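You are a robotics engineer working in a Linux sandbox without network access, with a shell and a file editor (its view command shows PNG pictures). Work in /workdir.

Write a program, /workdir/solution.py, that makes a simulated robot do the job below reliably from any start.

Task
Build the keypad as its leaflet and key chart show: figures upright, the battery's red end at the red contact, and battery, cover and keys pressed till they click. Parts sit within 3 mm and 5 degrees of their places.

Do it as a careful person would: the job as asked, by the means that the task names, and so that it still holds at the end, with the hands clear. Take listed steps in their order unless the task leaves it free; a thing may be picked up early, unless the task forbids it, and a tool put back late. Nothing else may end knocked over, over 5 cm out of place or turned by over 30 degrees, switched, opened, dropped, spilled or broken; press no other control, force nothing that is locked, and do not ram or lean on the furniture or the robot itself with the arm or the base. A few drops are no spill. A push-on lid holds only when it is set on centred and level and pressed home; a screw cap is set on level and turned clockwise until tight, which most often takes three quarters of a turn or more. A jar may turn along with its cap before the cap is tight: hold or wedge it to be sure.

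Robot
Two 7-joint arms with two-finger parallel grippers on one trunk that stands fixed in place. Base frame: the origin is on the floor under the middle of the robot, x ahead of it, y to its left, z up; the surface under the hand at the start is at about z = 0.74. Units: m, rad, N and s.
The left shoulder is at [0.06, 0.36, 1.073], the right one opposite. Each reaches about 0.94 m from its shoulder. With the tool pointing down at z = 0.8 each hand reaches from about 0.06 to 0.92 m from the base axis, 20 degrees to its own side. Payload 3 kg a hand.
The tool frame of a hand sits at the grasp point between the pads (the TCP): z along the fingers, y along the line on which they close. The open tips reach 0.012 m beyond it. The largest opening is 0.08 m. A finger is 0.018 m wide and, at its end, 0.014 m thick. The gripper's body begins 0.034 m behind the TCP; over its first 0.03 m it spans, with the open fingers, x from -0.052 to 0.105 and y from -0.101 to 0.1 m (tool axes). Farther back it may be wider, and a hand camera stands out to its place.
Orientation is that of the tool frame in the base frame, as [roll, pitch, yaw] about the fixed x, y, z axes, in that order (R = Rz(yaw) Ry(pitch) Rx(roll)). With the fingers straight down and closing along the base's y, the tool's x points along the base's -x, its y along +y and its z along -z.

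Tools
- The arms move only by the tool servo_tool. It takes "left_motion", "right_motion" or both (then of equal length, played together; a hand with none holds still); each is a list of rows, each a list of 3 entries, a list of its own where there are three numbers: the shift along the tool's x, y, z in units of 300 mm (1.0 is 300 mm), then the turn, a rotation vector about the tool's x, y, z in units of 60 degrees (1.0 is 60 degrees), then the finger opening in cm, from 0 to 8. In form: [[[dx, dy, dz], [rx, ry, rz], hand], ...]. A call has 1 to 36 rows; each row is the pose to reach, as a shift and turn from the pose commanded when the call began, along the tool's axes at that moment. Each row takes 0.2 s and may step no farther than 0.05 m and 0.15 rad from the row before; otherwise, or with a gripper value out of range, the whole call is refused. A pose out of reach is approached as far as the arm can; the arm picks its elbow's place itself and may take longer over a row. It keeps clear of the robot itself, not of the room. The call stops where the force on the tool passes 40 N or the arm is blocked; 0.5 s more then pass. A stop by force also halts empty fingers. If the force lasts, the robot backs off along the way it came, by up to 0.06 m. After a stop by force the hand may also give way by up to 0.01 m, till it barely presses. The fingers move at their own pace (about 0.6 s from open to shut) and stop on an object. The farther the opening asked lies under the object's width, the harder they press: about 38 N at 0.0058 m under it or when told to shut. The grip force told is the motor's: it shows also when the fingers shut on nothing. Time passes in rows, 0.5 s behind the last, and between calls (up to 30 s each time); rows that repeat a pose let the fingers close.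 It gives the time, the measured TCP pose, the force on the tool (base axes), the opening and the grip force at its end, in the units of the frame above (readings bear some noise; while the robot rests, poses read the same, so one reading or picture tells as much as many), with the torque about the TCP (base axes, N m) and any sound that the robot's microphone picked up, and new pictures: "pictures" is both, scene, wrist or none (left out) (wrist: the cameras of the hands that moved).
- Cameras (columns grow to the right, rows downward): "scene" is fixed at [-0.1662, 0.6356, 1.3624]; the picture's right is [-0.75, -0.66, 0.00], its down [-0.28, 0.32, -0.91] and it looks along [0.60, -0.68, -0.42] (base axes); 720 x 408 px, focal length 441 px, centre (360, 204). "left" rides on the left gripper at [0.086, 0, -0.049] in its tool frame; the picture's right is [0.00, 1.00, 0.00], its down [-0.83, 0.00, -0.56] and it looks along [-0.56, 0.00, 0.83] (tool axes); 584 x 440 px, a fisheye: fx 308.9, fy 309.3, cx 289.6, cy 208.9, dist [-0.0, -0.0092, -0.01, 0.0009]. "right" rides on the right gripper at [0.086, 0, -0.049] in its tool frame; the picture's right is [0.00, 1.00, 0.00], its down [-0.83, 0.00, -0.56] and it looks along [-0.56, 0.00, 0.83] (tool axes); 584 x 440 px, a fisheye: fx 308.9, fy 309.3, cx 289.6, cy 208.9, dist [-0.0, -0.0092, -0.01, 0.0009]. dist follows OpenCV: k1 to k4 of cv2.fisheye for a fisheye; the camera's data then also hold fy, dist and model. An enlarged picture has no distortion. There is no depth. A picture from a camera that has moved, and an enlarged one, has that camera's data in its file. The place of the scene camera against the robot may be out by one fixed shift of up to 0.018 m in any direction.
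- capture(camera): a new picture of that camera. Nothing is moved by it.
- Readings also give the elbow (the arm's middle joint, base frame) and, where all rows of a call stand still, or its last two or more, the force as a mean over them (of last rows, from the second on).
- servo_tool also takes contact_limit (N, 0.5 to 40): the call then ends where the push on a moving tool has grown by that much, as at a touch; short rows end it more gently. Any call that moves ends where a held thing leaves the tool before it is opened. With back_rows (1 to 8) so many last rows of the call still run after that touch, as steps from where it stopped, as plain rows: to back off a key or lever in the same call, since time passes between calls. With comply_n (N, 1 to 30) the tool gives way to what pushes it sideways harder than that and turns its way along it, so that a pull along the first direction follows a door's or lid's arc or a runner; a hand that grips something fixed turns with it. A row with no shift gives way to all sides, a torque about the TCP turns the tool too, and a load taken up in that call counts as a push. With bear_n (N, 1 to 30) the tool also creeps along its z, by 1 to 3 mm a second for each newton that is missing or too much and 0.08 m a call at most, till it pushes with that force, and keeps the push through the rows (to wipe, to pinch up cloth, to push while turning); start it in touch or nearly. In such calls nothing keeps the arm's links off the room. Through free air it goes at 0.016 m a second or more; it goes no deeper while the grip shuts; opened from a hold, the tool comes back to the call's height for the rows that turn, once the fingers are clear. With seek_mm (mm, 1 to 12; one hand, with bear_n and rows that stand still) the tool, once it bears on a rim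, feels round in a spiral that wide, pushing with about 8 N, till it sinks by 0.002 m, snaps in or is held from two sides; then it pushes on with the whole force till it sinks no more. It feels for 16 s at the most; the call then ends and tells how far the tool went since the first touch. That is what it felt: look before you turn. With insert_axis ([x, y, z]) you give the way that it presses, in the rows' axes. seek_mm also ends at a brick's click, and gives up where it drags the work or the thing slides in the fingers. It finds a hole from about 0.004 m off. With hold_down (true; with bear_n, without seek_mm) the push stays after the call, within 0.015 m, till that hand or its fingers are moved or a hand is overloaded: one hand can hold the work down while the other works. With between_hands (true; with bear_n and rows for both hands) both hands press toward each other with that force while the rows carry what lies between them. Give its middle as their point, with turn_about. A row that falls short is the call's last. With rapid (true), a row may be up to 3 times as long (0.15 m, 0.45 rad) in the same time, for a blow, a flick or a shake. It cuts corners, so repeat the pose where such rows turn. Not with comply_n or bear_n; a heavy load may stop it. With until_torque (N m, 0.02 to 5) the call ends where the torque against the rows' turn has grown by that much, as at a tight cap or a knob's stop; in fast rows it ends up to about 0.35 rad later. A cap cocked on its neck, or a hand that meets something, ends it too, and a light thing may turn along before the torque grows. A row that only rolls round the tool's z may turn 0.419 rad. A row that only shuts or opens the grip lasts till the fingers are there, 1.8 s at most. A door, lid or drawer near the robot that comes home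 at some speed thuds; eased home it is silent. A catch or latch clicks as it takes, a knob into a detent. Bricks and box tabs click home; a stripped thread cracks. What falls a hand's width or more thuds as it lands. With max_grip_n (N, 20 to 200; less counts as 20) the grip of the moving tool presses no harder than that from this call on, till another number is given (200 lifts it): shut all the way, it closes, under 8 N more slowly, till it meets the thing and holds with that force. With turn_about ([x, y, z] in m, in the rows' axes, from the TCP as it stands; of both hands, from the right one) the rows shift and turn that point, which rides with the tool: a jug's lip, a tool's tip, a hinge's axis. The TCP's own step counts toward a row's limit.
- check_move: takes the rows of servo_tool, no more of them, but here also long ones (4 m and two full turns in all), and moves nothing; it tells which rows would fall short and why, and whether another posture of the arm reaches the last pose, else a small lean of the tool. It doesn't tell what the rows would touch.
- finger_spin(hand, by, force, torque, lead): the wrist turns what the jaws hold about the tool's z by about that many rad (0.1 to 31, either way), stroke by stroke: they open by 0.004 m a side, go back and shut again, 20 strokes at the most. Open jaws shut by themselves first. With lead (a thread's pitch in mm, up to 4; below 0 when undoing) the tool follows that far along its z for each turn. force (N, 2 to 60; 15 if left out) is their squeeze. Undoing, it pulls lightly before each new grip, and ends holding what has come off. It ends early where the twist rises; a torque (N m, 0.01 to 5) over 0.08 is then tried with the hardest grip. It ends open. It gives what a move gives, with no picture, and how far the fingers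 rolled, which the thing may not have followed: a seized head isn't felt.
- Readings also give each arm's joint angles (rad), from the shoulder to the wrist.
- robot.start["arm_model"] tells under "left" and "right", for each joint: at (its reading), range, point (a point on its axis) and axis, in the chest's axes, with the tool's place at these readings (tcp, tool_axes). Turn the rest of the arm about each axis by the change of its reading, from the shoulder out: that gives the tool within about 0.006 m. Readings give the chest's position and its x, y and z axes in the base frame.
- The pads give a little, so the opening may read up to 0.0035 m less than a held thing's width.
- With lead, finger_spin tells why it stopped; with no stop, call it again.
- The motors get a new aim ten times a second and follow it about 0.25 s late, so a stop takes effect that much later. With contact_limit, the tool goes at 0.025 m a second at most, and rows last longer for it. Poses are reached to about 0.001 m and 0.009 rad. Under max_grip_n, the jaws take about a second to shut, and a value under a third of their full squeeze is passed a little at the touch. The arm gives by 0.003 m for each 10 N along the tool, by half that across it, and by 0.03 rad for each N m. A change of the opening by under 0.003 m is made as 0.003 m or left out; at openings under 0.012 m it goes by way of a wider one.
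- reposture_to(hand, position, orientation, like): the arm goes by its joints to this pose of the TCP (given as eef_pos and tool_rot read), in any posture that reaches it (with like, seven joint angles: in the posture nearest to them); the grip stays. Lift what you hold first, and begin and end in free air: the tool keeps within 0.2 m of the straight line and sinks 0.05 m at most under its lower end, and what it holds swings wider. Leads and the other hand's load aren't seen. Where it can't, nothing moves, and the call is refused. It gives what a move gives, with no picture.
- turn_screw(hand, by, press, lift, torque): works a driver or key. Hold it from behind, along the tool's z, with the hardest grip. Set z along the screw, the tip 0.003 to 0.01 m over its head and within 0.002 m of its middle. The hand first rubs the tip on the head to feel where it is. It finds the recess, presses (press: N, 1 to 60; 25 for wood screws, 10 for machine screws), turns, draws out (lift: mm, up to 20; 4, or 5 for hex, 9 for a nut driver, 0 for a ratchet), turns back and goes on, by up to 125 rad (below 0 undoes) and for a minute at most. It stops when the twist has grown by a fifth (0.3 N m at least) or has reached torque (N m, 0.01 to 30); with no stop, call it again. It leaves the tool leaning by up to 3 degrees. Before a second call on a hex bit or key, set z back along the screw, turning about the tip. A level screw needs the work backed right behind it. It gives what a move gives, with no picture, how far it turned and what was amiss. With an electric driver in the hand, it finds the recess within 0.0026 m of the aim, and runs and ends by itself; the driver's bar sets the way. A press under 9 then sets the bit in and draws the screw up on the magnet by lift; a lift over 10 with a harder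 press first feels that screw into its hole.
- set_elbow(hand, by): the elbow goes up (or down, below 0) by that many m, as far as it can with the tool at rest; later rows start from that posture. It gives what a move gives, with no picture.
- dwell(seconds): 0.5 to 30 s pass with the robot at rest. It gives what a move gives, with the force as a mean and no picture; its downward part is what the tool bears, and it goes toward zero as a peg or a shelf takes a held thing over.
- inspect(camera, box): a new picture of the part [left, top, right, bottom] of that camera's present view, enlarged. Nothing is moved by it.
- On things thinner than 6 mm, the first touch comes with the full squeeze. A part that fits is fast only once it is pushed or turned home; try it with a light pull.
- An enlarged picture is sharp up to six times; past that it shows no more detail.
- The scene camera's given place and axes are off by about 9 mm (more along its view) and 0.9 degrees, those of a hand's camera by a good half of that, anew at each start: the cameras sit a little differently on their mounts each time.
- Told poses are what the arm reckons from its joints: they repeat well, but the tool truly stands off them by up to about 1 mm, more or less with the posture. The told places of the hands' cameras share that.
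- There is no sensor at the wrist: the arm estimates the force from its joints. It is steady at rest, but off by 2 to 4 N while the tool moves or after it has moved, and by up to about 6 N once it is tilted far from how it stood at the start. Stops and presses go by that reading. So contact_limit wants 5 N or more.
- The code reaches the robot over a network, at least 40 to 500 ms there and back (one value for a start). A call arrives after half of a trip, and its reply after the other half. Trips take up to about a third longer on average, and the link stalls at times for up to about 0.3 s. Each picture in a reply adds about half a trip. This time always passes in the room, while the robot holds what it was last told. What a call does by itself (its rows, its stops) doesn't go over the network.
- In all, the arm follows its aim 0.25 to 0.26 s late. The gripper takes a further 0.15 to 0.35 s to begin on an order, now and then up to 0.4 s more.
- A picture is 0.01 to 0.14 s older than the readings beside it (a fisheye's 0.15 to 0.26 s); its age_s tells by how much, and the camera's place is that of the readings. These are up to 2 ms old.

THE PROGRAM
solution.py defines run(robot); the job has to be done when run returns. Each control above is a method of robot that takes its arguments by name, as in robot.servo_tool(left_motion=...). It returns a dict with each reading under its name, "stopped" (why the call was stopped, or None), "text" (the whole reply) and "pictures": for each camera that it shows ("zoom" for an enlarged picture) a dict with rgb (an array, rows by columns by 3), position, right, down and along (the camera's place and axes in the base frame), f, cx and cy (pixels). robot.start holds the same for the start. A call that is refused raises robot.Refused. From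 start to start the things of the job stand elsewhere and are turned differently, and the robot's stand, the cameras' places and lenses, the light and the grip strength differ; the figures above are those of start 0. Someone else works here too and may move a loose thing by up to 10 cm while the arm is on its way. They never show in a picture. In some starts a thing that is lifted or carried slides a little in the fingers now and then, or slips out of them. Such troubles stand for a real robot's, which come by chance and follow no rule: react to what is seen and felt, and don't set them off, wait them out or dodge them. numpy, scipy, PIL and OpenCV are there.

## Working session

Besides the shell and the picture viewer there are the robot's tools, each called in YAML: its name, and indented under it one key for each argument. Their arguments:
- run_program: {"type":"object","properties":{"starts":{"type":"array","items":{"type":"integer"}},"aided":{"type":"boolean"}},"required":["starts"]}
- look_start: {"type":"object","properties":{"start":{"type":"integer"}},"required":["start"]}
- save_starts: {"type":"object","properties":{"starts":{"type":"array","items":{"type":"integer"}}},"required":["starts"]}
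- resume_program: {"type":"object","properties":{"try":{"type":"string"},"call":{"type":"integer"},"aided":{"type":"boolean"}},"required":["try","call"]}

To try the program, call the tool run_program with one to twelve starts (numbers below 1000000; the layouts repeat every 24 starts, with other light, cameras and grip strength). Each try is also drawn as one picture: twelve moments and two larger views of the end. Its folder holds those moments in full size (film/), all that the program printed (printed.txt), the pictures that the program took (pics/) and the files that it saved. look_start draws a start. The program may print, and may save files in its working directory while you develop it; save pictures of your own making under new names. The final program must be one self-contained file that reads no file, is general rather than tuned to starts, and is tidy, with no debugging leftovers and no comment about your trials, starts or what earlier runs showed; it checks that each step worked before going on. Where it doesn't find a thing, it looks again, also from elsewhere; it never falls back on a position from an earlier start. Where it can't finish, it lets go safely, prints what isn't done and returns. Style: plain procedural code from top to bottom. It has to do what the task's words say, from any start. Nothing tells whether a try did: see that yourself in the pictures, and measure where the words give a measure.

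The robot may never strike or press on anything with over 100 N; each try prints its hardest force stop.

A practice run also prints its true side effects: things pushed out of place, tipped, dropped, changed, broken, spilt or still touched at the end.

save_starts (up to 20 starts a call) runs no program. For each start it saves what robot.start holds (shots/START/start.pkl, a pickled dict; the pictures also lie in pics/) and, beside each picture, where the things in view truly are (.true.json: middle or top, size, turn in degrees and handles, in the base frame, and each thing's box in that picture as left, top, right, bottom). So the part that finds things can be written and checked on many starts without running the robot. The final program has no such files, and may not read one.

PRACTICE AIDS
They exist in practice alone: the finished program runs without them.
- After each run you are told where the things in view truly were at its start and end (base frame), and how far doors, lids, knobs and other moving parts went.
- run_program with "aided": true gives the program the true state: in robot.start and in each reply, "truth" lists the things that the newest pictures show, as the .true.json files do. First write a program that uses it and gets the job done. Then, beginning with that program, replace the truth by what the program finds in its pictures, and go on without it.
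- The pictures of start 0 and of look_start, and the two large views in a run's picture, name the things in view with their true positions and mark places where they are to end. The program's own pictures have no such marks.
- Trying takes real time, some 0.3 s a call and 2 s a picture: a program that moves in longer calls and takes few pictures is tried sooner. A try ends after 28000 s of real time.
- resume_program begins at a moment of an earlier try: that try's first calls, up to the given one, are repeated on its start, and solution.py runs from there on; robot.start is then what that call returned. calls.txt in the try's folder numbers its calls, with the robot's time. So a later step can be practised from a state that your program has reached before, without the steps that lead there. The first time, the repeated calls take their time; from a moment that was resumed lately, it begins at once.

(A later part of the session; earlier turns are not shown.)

run_program:
  starts: [49,51,55,58,60,65,66,68]
  aided: true

```text
start 49: the program ran to its end; ended at 711 s after 333 calls; force stops 0; side effects: none; picture: runs/036_start49/film.png
truly, at the start (base frame, m): circuit board middle [0.866, 0.325, 0.77], turned -90.0 degrees; battery cell middle [0.767, 0.449, 0.756], turned -76.0 degrees; keypad cover middle [0.868, -0.058, 0.76], turned -179.0 degrees; seven key cap middle [0.723, 0.271, 0.756], turned -19.0 degrees; eight key cap middle [0.622, 0.151, 0.756], turned 57.0 degrees; nine key cap middle [0.665, 0.221, 0.756], turned 6.0 degrees; four key cap middle [0.631, -0.107, 0.756], turned -102.0 degrees; five key cap middle [0.673, 0.263, 0.756], turned 75.0 degrees; six key cap middle [0.787, 0.066, 0.756], turned -58.0 degrees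; one key cap middle [0.663, 0.156, 0.756], turned -104.0 degrees; two key cap middle [0.623, 0.284, 0.756], turned -117.0 degrees; three key cap middle [0.921, 0.207, 0.756], turned -83.0 degrees; zero key cap middle [0.681, 0.069, 0.756], turned 177.0 degrees; clear key cap middle [0.616, 0.373, 0.756], turned 74.0 degrees; total key cap middle [0.635, 0.497, 0.75], turned -47.0 degrees; peg middle [0.67, -0.22, 0.746], turned 5.0 degrees
truly, at the end (base frame, m): circuit board middle [0.792, 0.155, 0.771], turned -90.0 degrees; battery cell middle [0.803, 0.155, 0.77], turned -90.0 degrees; keypad cover middle [0.79, 0.155, 0.79], turned -90.0 degrees; seven key cap middle [0.814, 0.182, 0.798], turned -90.0 degrees; eight key cap middle [0.622, 0.151, 0.756], turned 57.0 degrees; nine key cap middle [0.665, 0.221, 0.756], turned 6.0 degrees; four key cap middle [0.631, -0.107, 0.756], turned -102.0 degrees; five key cap middle [0.673, 0.263, 0.756], turned 75.0 degrees; six key cap middle [0.787, 0.066, 0.756], turned -58.0 degrees; one key cap middle [0.663, 0.156, 0.756], turned -104.0 degrees; two key cap middle [0.623, 0.284, 0.756], turned -117.0 degrees; three key cap middle [0.649, 0.003, 0.756], turned -119.0 degrees; zero key cap middle [0.681, 0.069, 0.756], turned 177.0 degrees; clear key cap middle [0.616, 0.373, 0.756], turned 74.0 degrees; total key cap middle [0.635, 0.497, 0.75], turned -47.0 degrees; keypad case middle [0.79, 0.155, 0.767], turned -90.0 degrees
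stopped by hook
[   0      0s] !! plan {'board': [20.87804458763291], 'battery': [32.90310276151262], 'cover': [2.4496661449154598]} {}
[ 103    241s]  !! board DROPPED at [798. 174. 815.] case [790. 155.] sc [] v37
[ 171    383s]  !! battery DROPPED at [800. 184. 821.] case [790. 155.] sc [] v54
[ 279    602s]  !! cover DROPPED at [791. 155. 814.] case [790. 155.] sc [] v74
built 5 real 746 views 89 {'servo': (235, 499), 'inspe': (89, 116), 'set_e': (9, 8)} swivel 73 cpu 89

start 51: the program ran to its end; ended at 1079 s after 398 calls; force stops 0; side effects: none; picture: runs/036_start51/film.png
truly, at the start (base frame, m): circuit board middle [0.816, 0.225, 0.77], turned -90.0 degrees; battery cell middle [0.826, 0.355, 0.756], turned 35.0 degrees; keypad cover middle [0.815, -0.115, 0.76], turned -90.0 degrees; seven key cap middle [0.583, 0.165, 0.756], turned -8.0 degrees; eight key cap middle [0.826, -0.035, 0.756], turned 123.0 degrees; nine key cap middle [0.753, -0.221, 0.756], turned 68.0 degrees; four key cap middle [0.583, -0.214, 0.756], turned 21.0 degrees; five key cap middle [0.73, 0.331, 0.756], turned 178.0 degrees; six key cap middle [0.671, -0.067, 0.756], turned -135.0 degrees; one key cap middle [0.682, 0.289, 0.756], turned 79.0 degrees; two key cap middle [0.588, 0.122, 0.756], turned 49.0 degrees; three key cap middle [0.584, 0.059, 0.756], turned 104.0 degrees; zero key cap middle [0.616, -0.097, 0.756], turned -163.0 degrees; clear key cap middle [0.82, 0.302, 0.756], turned -105.0 degrees; total key cap middle [0.866, 0.101, 0.756], turned -165.0 degrees; peg middle [0.62, -0.32, 0.746], turned 5.0 degrees
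truly, at the end (base frame, m): circuit board middle [0.771, 0.132, 0.783], turned -91.0 degrees; battery cell middle [0.826, 0.355, 0.756], turned 35.0 degrees; keypad cover middle [0.815, -0.115, 0.76], turned -90.0 degrees; seven key cap middle [0.583, 0.165, 0.756], turned -8.0 degrees; eight key cap middle [0.826, -0.035, 0.756], turned 123.0 degrees; nine key cap middle [0.753, -0.221, 0.756], turned 68.0 degrees; four key cap middle [0.583, -0.214, 0.756], turned 21.0 degrees; five key cap middle [0.73, 0.331, 0.756], turned 178.0 degrees; six key cap middle [0.671, -0.067, 0.756], turned -135.0 degrees; one key cap middle [0.682, 0.289, 0.756], turned 79.0 degrees; two key cap middle [0.588, 0.122, 0.756], turned 49.0 degrees; three key cap middle [0.584, 0.059, 0.756], turned 104.0 degrees; zero key cap middle [0.616, -0.097, 0.756], turned -163.0 degrees; clear key cap middle [0.82, 0.302, 0.756], turned -105.0 degrees; total key cap middle [0.866, 0.101, 0.756], turned -165.0 degrees; keypad case middle [0.74, 0.055, 0.767], turned -90.0 degrees
stopped by hook
[   0      0s] !! plan {'board': [77.0548781328733], 'battery': [5.907408980588788], 'cover': [5.556979364433287]} {}
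[  96    219s]  !! board DROPPED at [770. 121. 814.] case [740.  55.] sc [] v35
[ 126    292s]  !! no way to grip board sc [] v47
[ 158    380s]   !! the board is not to be seen sc [0.19, 0.23, 0.2] v59
[ 188    462s]  !! no way to grip board sc [] v71
[ 216    546s]  !! no way to grip board sc [] v83
[ 249    642s]  !! no way to grip board sc [] v95
[ 281    736s]  !! no way to grip board sc [] v107
[ 309    823s]  !! no way to grip board sc [] v119
[ 338    908s]   !! the board is not to be seen sc [0.16, 0.24, 0.18] v131
[ 369    991s]  !! no way to grip board sc [] v143
[ 398   1079s]  !! no way to grip board sc [] v155
built 1 real 1130 views 156 {'servo': (219, 601), 'inspe': (156, 186), 'set_e': (23, 23)} swivel 40 cpu 233

start 55: the program ran to its end; ended at 984 s after 417 calls; force stops 0; side effects: none; picture: runs/036_start55/film.png
truly, at the start (base frame, m): circuit board middle [0.816, 0.225, 0.77], turned -90.0 degrees; battery cell middle [0.899, 0.299, 0.756], turned -157.0 degrees; keypad cover middle [0.846, -0.146, 0.76], turned -14.0 degrees; seven key cap middle [0.569, 0.22, 0.756], turned 92.0 degrees; eight key cap middle [0.632, -0.258, 0.756], turned 82.0 degrees; nine key cap middle [0.745, -0.151, 0.756], turned -77.0 degrees; four key cap middle [0.602, 0.031, 0.756], turned -52.0 degrees; five key cap middle [0.628, 0.251, 0.756], turned -132.0 degrees; six key cap middle [0.612, -0.161, 0.756], turned -50.0 degrees; one key cap middle [0.919, 0.149, 0.756], turned -140.0 degrees; two key cap middle [0.66, 0.31, 0.756], turned -21.0 degrees; three key cap middle [0.683, -0.034, 0.756], turned 37.0 degrees; zero key cap middle [0.599, -0.214, 0.756], turned 53.0 degrees; clear key cap middle [0.57, 0.106, 0.756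], turned -81.0 degrees; total key cap middle [0.675, 0.133, 0.756], turned 104.0 degrees; peg middle [0.62, 0.42, 0.746], turned -6.0 degrees
truly, at the end (base frame, m): circuit board middle [0.745, 0.059, 0.78], turned -90.0 degrees; battery cell middle [0.899, 0.299, 0.756], turned -157.0 degrees; keypad cover middle [0.846, -0.146, 0.76], turned -14.0 degrees; seven key cap middle [0.569, 0.22, 0.756], turned 92.0 degrees; eight key cap middle [0.632, -0.258, 0.756], turned 82.0 degrees; nine key cap middle [0.745, -0.151, 0.756], turned -77.0 degrees; four key cap middle [0.602, 0.031, 0.756], turned -52.0 degrees; five key cap middle [0.628, 0.251, 0.756], turned -132.0 degrees; six key cap middle [0.612, -0.161, 0.756], turned -50.0 degrees; one key cap middle [0.919, 0.149, 0.756], turned -140.0 degrees; two key cap middle [0.66, 0.31, 0.756], turned -21.0 degrees; three key cap middle [0.621, -0.046, 0.756], turned 90.0 degrees; zero key cap middle [0.599, -0.214, 0.756], turned 53.0 degrees; clear key cap middle [0.57, 0.106, 0.756], turned -81.0 degrees; total key cap middle [0.637, 0.162, 0.756], turned 180.0 degrees; keypad case middle [0.74, 0.055, 0.767], turned -90.0 degrees
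stopped by hook
[   0      0s] !! plan {'board': [8.28518376552904], 'battery': [11.617649838905578], 'cover': [69.93037176776696]} {}
[  98    219s]  !! board DROPPED at [744.  59. 814.] case [740.  54.] sc [] v35
[ 155    339s]  !! no way to grip board sc [] v50
[ 186    419s]  !! no way to grip board sc [] v63
[ 215    487s]   !! the board is not to be seen sc [0.39, 0.35, 0.44] v75
[ 241    548s]  !! no way to grip board sc [] v86
[ 271    621s]  !! no way to grip board sc [] v98
[ 302    710s]  !! no way to grip board sc [] v111
[ 329    770s]  !! no way to grip board sc [] v122
[ 362    858s]  !! no way to grip board sc [] v135
[ 392    929s]  !! no way to grip board sc [] v147
[ 417    983s]  !! no way to grip board sc [] v158
built 1 real 1064 views 159 {'servo': (241, 592), 'inspe': (159, 185), 'set_e': (17, 15)} swivel 42 cpu 180

start 58: the program ran to its end; ended at 947 s after 463 calls; force stops 0; side effects: none; picture: runs/036_start58/film.png
truly, at the start (base frame, m): circuit board middle [0.816, 0.225, 0.77], turned -90.0 degrees; battery cell middle [0.909, 0.133, 0.756], turned -90.0 degrees; keypad cover middle [0.815, -0.115, 0.76], turned -90.0 degrees; seven key cap middle [0.9, 0.293, 0.756], turned 93.0 degrees; eight key cap middle [0.574, -0.052, 0.756], turned -146.0 degrees; nine key cap middle [0.624, -0.027, 0.756], turned 45.0 degrees; four key cap middle [0.634, -0.131, 0.756], turned -127.0 degrees; five key cap middle [0.748, 0.314, 0.756], turned 20.0 degrees; six key cap middle [0.659, -0.223, 0.756], turned 113.0 degrees; one key cap middle [0.712, 0.249, 0.756], turned 176.0 degrees; two key cap middle [0.611, 0.085, 0.756], turned -96.0 degrees; three key cap middle [0.835, -0.192, 0.756], turned 122.0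 degrees; zero key cap middle [0.571, -0.171, 0.756], turned 6.0 degrees; clear key cap middle [0.568, 0.097, 0.756], turned -74.0 degrees; total key cap middle [0.594, 0.041, 0.756], turned -88.0 degrees; peg middle [0.62, -0.32, 0.746], turned 5.0 degrees
truly, at the end (base frame, m): circuit board middle [0.742, 0.055, 0.771], turned -90.0 degrees; battery cell middle [0.753, 0.055, 0.77], turned -91.0 degrees; keypad cover middle [0.74, 0.055, 0.79], turned -90.0 degrees; seven key cap middle [0.764, 0.082, 0.798], turned -90.0 degrees; eight key cap middle [0.574, -0.052, 0.756], turned -146.0 degrees; nine key cap middle [0.624, -0.027, 0.756], turned 45.0 degrees; four key cap middle [0.634, -0.131, 0.756], turned -127.0 degrees; five key cap middle [0.748, 0.314, 0.756], turned 20.0 degrees; six key cap middle [0.659, -0.223, 0.756], turned 113.0 degrees; one key cap middle [0.712, 0.249, 0.756], turned 176.0 degrees; two key cap middle [0.611, 0.085, 0.756], turned -96.0 degrees; three key cap middle [0.835, -0.192, 0.756], turned 122.0 degrees; zero key cap middle [0.571, -0.171, 0.756], turned 6.0 degrees; clear key cap middle [0.568, 0.097, 0.756], turned -74.0 degrees; total key cap middle [0.594, 0.041, 0.756], turned -88.0 degrees; keypad case middle [0.74, 0.055, 0.767], turned -90.0 degrees
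stopped by hook
[   0      0s] !! plan {'board': [119.87208679884795], 'battery': [20.853706869348354], 'cover': [114.0625000594507]} {}
[  95    207s]  !! board DROPPED at [789. 162. 814.] case [740.  55.] sc [] v35
[ 150    328s]     SLID board [-0.78 -0.22 11.47] tilt 4 open 53.4 seen [ 0.4  -0.14  5.98]
[ 156    335s]     SLID board [ 0.94 -0.06  5.56] tilt 1 open 53.4 seen [ 0.14 -0.19  5.87]
[ 171    366s]   !! the fingers did not shut on battery sc [] v52
[ 219    477s]   !! battery DROPPED at [654. 164. 822.] case [740.  55.] sc [] v66
[ 293    626s]  !! cover DROPPED at [786. -48. 814.] case [740.  55.] sc [] v84
[ 387    791s]   !! 7 slipped out of the left hand sc [] v108
built 5 real 973 views 125 {'servo': (328, 651), 'inspe': (125, 152), 'set_e': (10, 10)} swivel 64 cpu 105

start 60: the program ran to its end; ended at 973 s after 386 calls; force stops 0; side effects: none; picture: runs/036_start60/film.png
truly, at the start (base frame, m): circuit board middle [0.816, 0.175, 0.77], turned -90.0 degrees; battery cell middle [0.712, 0.259, 0.756], turned -142.0 degrees; keypad cover middle [0.815, -0.165, 0.76], turned -90.0 degrees; seven key cap middle [0.823, 0.264, 0.756], turned -59.0 degrees; eight key cap middle [0.753, -0.076, 0.756], turned -142.0 degrees; nine key cap middle [0.605, 0.034, 0.756], turned 155.0 degrees; four key cap middle [0.8, -0.26, 0.756], turned -48.0 degrees; five key cap middle [0.913, 0.168, 0.756], turned 89.0 degrees; six key cap middle [0.57, -0.142, 0.756], turned -159.0 degrees; one key cap middle [0.607, -0.091, 0.756], turned -168.0 degrees; two key cap middle [0.608, 0.139, 0.756], turned -160.0 degrees; three key cap middle [0.89, -0.062, 0.756], turned -129.0 degrees; zero key cap middle [0.635, -0.135, 0.756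], turned -88.0 degrees; clear key cap middle [0.713, 0.142, 0.756], turned 152.0 degrees; total key cap middle [0.589, 0.085, 0.756], turned -30.0 degrees; peg middle [0.62, -0.37, 0.746], turned 5.0 degrees
truly, at the end (base frame, m): circuit board middle [0.763, 0.073, 0.786], turned -90.0 degrees; battery cell middle [0.712, 0.259, 0.756], turned -142.0 degrees; keypad cover middle [0.815, -0.165, 0.76], turned -90.0 degrees; seven key cap middle [0.823, 0.264, 0.756], turned -59.0 degrees; eight key cap middle [0.753, -0.076, 0.756], turned -142.0 degrees; nine key cap middle [0.605, 0.034, 0.756], turned 155.0 degrees; four key cap middle [0.8, -0.26, 0.756], turned -48.0 degrees; five key cap middle [0.913, 0.168, 0.756], turned 89.0 degrees; six key cap middle [0.57, -0.142, 0.756], turned -159.0 degrees; one key cap middle [0.607, -0.091, 0.756], turned -168.0 degrees; two key cap middle [0.608, 0.139, 0.756], turned -160.0 degrees; three key cap middle [0.89, -0.062, 0.756], turned -129.0 degrees; zero key cap middle [0.635, -0.135, 0.756], turned -88.0 degrees; clear key cap middle [0.713, 0.142, 0.756], turned 152.0 degrees; total key cap middle [0.589, 0.085, 0.756], turned -30.0 degrees; keypad case middle [0.74, 0.005, 0.767], turned -90.0 degrees
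stopped by hook
[   0      0s] !! plan {'board': [60.986405268697936], 'battery': [55.494871502258974], 'cover': [45.10695049445224]} {}
[  93    220s]  !! board DROPPED at [766.  59. 815.] case [740.   5.] sc [] v35
[ 120    284s]   !! the board is not to be seen sc [0.25, 0.25, 0.17] v47
[ 151    364s]   !! the board is not to be seen sc [0.21, 0.27, 0.23] v59
[ 182    443s]   !! the board is not to be seen sc [0.18, 0.25, 0.21] v71
[ 210    514s]   !! the board is not to be seen sc [0.25, 0.24, 0.18] v83
[ 240    593s]   !! the board is not to be seen sc [0.26, 0.26, 0.2] v95
[ 271    672s]   !! the board is not to be seen sc [0.24, 0.23, 0.23] v107
[ 298    742s]   !! the board is not to be seen sc [0.25, 0.26, 0.22] v119
[ 328    822s]   !! the board is not to be seen sc [0.25, 0.24, 0.21] v131
[ 358    900s]   !! the board is not to be seen sc [0.26, 0.25, 0.2] v143
[ 386    972s]   !! the board is not to be seen sc [0.27, 0.27, 0.27] v155
built 1 real 999 views 156 {'servo': (209, 545), 'inspe': (156, 194), 'set_e': (21, 21)} swivel 47 cpu 158

start 65: the program ran to its end; ended at 3868 s after 1275 calls; force stops 0; side effects: none; picture: runs/036_start65/film.png
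truly, at the start (base frame, m): circuit board middle [0.816, 0.225, 0.77], turned -90.0 degrees; battery cell middle [0.687, 0.29, 0.756], turned 51.0 degrees; keypad cover middle [0.815, -0.115, 0.76], turned -90.0 degrees; seven key cap middle [0.577, 0.183, 0.756], turned 50.0 degrees; eight key cap middle [0.594, -0.249, 0.756], turned 22.0 degrees; nine key cap middle [0.615, 0.069, 0.756], turned 76.0 degrees; four key cap middle [0.613, -0.03, 0.756], turned 160.0 degrees; five key cap middle [0.791, 0.143, 0.756], turned -79.0 degrees; six key cap middle [0.833, -0.211, 0.756], turned -127.0 degrees; one key cap middle [0.855, 0.298, 0.756], turned -4.0 degrees; two key cap middle [0.891, 0.058, 0.756], turned -8.0 degrees; three key cap middle [0.571, -0.077, 0.756], turned 52.0 degrees; zero key cap middle [0.759, -0.232, 0.756], turned 54.0 degrees; clear key cap middle [0.73, 0.138, 0.756], turned -9.0 degrees; total key cap middle [0.818, 0.356, 0.756], turned -98.0 degrees; peg middle [0.62, -0.32, 0.746], turned 5.0 degrees
truly, at the end (base frame, m): circuit board middle [0.784, 0.152, 0.777], turned -89.0 degrees; battery cell middle [0.687, 0.29, 0.756], turned 51.0 degrees; keypad cover middle [0.815, -0.115, 0.76], turned -90.0 degrees; seven key cap middle [0.577, 0.183, 0.756], turned 50.0 degrees; eight key cap middle [0.594, -0.249, 0.756], turned 22.0 degrees; nine key cap middle [0.615, 0.069, 0.756], turned 76.0 degrees; four key cap middle [0.613, -0.03, 0.756], turned 160.0 degrees; five key cap middle [0.791, 0.143, 0.757], turned -79.0 degrees; six key cap middle [0.833, -0.211, 0.756], turned -127.0 degrees; one key cap middle [0.855, 0.298, 0.756], turned -4.0 degrees; two key cap middle [0.891, 0.058, 0.756], turned -8.0 degrees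; three key cap middle [0.571, -0.077, 0.756], turned 52.0 degrees; zero key cap middle [0.759, -0.232, 0.756], turned 54.0 degrees; clear key cap middle [0.73, 0.138, 0.756], turned -10.0 degrees; total key cap middle [0.818, 0.356, 0.756], turned -98.0 degrees; keypad case middle [0.74, 0.055, 0.767], turned -90.0 degrees
stopped by hook
[   0      0s] !! plan {'board': [108.0707620314104], 'battery': [58.077953987857136], 'cover': [3.513723409544797]} {}
[  98    232s]  !! board DROPPED at [783. 149. 814.] case [741.  54.] sc [] v35
[ 221    604s]  !! no way to grip board sc [] v85
[ 346   1019s]  !! no way to grip board sc [] v136
[ 466   1383s]  !! no way to grip board sc [] v186
[ 580   1734s]  !! no way to grip board sc [] v234
[ 716   2172s]  !! no way to grip board sc [] v291
[ 840   2542s]  !! no way to grip board sc [] v343
[ 944   2860s]  !! no way to grip board sc [] v387
[1065   3230s]  !! no way to grip board sc [] v437
[1180   3581s]  !! no way to grip board sc [] v485
[1275   3868s]  !! no way to grip board sc [] v526
built 1 real 3626 views 527 {'servo': (713, 1850), 'inspe': (527, 510), 'set_e': (35, 29)} swivel 46 cpu 1136

start 66: the program ran to its end; ended at 2891 s after 1002 calls; force stops 0; side effects: none; picture: runs/036_start66/film.png
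truly, at the start (base frame, m): circuit board middle [0.816, 0.225, 0.77], turned -90.0 degrees; battery cell middle [0.866, 0.1, 0.756], turned -1.0 degrees; keypad cover middle [0.848, -0.157, 0.76], turned 5.0 degrees; seven key cap middle [0.787, 0.138, 0.756], turned 97.0 degrees; eight key cap middle [0.783, -0.039, 0.756], turned -65.0 degrees; nine key cap middle [0.683, -0.023, 0.756], turned 86.0 degrees; four key cap middle [0.709, -0.156, 0.756], turned -22.0 degrees; five key cap middle [0.913, 0.301, 0.756], turned 69.0 degrees; six key cap middle [0.575, -0.084, 0.756], turned -39.0 degrees; one key cap middle [0.599, 0.196, 0.756], turned -84.0 degrees; two key cap middle [0.595, 0.037, 0.756], turned -148.0 degrees; three key cap middle [0.877, 0.056, 0.756], turned 131.0 degrees; zero key cap middle [0.623, -0.052, 0.756], turned 162.0 degrees; clear key cap middle [0.625, 0.091, 0.756], turned 63.0 degrees; total key cap middle [0.704, 0.359, 0.756], turned -129.0 degrees; peg middle [0.62, 0.42, 0.746], turned -6.0 degrees
truly, at the end (base frame, m): circuit board middle [0.766, 0.143, 0.779], turned -90.0 degrees; battery cell middle [0.866, 0.1, 0.756], turned -1.0 degrees; keypad cover middle [0.848, -0.157, 0.76], turned 5.0 degrees; seven key cap middle [0.787, 0.137, 0.756], turned 93.0 degrees; eight key cap middle [0.783, -0.039, 0.756], turned -65.0 degrees; nine key cap middle [0.683, -0.023, 0.756], turned 86.0 degrees; four key cap middle [0.709, -0.156, 0.756], turned -22.0 degrees; five key cap middle [0.913, 0.301, 0.756], turned 69.0 degrees; six key cap middle [0.575, -0.084, 0.756], turned -39.0 degrees; one key cap middle [0.599, 0.196, 0.756], turned -84.0 degrees; two key cap middle [0.595, 0.037, 0.756], turned -148.0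 degrees; three key cap middle [0.877, 0.056, 0.756], turned 131.0 degrees; zero key cap middle [0.623, -0.052, 0.756], turned 162.0 degrees; clear key cap middle [0.625, 0.091, 0.756], turned 63.0 degrees; total key cap middle [0.704, 0.359, 0.756], turned -129.0 degrees; keypad case middle [0.74, 0.055, 0.767], turned -90.0 degrees
stopped by hook
[   0      0s] !! plan {'board': [54.82846142992925], 'battery': [32.892287714743674], 'cover': [106.15350121631542]} {}
[  96    204s]  !! board DROPPED at [764. 104. 815.] case [740.  54.] sc [] v35
[ 196    505s]  !! no way to grip board sc [] v78
[ 300    841s]  !! no way to grip board sc [] v121
[ 430   1231s]  !! no way to grip board sc [] v173
[ 457   1297s]   !! the board is not to be seen sc [0.22, 0.23, 0.42] v185
[ 590   1699s]  !! no way to grip board sc [] v240
[ 621   1774s]   !! the board is not to be seen sc [0.22, 0.2, 0.41] v252
[ 727   2084s]  !! no way to grip board sc [] v298
[ 756   2157s]   !! the board is not to be seen sc [0.2, 0.2, 0.43] v310
[ 885   2551s]  !! no way to grip board sc [] v365
[1002   2891s]  !! no way to grip board sc [] v413
built 1 real 2875 views 414 {'servo': (558, 1429), 'inspe': (414, 394), 'set_e': (30, 22)} swivel 56 cpu 915

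start 68: the program ran to its end; ended at 1042 s after 440 calls; force stops 0; side effects: none; picture: runs/036_start68/film.png
truly, at the start (base frame, m): circuit board middle [0.816, 0.025, 0.77], turned -90.0 degrees; battery cell middle [0.865, -0.086, 0.756], turned -115.0 degrees; keypad cover middle [0.793, -0.361, 0.76], turned 0.0 degrees; seven key cap middle [0.752, -0.062, 0.756], turned 110.0 degrees; eight key cap middle [0.635, -0.039, 0.756], turned 68.0 degrees; nine key cap middle [0.693, -0.037, 0.756], turned -175.0 degrees; four key cap middle [0.682, -0.249, 0.756], turned -94.0 degrees; five key cap middle [0.86, 0.098, 0.756], turned 165.0 degrees; six key cap middle [0.845, -0.239, 0.756], turned -22.0 degrees; one key cap middle [0.59, 0.199, 0.749], turned -163.0 degrees; two key cap middle [0.644, -0.227, 0.756], turned 2.0 degrees; three key cap middle [0.623, -0.38, 0.756], turned 74.0 degrees; zero key cap middle [0.66, -0.33, 0.756], turned -87.0 degrees; clear key cap middle [0.596, 0.069, 0.756], turned 63.0 degrees; total key cap middle [0.811, 0.16, 0.756], turned -141.0 degrees; peg middle [0.62, -0.52, 0.746], turned 5.0 degrees
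truly, at the end (base frame, m): circuit board middle [0.741, -0.145, 0.771], turned -90.0 degrees; battery cell middle [0.752, -0.145, 0.771], turned -90.0 degrees; keypad cover middle [0.74, -0.145, 0.79], turned -90.0 degrees; seven key cap middle [0.764, -0.118, 0.798], turned -90.0 degrees; eight key cap middle [0.638, -0.047, 0.756], turned 72.0 degrees; nine key cap middle [0.693, -0.037, 0.756], turned -176.0 degrees; four key cap middle [0.682, -0.249, 0.756], turned -94.0 degrees; five key cap middle [0.671, 0.034, 0.756], turned -180.0 degrees; six key cap middle [0.845, -0.239, 0.756], turned -22.0 degrees; one key cap middle [0.59, 0.199, 0.749], turned -163.0 degrees; two key cap middle [0.644, -0.227, 0.756], turned 2.0 degrees; three key cap middle [0.623, -0.38, 0.756], turned 73.0 degrees; zero key cap middle [0.66, -0.33, 0.756], turned -87.0 degrees; clear key cap middle [0.596, 0.069, 0.756], turned 63.0 degrees; total key cap middle [0.653, 0.119, 0.756], turned 137.0 degrees; keypad case middle [0.74, -0.145, 0.767], turned -90.0 degrees
stopped by hook
[   0      0s] !! plan {'board': [28.46319701088932], 'battery': [50.643281206211164], 'cover': [2.0193755549118775]} {}
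[ 104    258s]   !! board DROPPED at [685.  45. 815.] case [ 740. -145.] sc [] v39
[ 107    264s] !! the left hand did not get where it was sent sc [] v39
[ 175    423s]   !! battery DROPPED at [651. -12. 821.] case [ 739. -145.] sc [] v56
[ 222    548s]   !! battery slipped out of the left hand sc [] v70
[ 333    797s]  !! cover DROPPED at [ 740. -145.  814.] case [ 740. -145.] sc [] v94
[ 364    876s]   !! 7 does not lie as it did sc [0.02, 0.03] v105
built 5 real 1017 views 122 {'servo': (305, 661), 'inspe': (122, 156), 'set_e': (13, 13)} swivel 61 cpu 129
```

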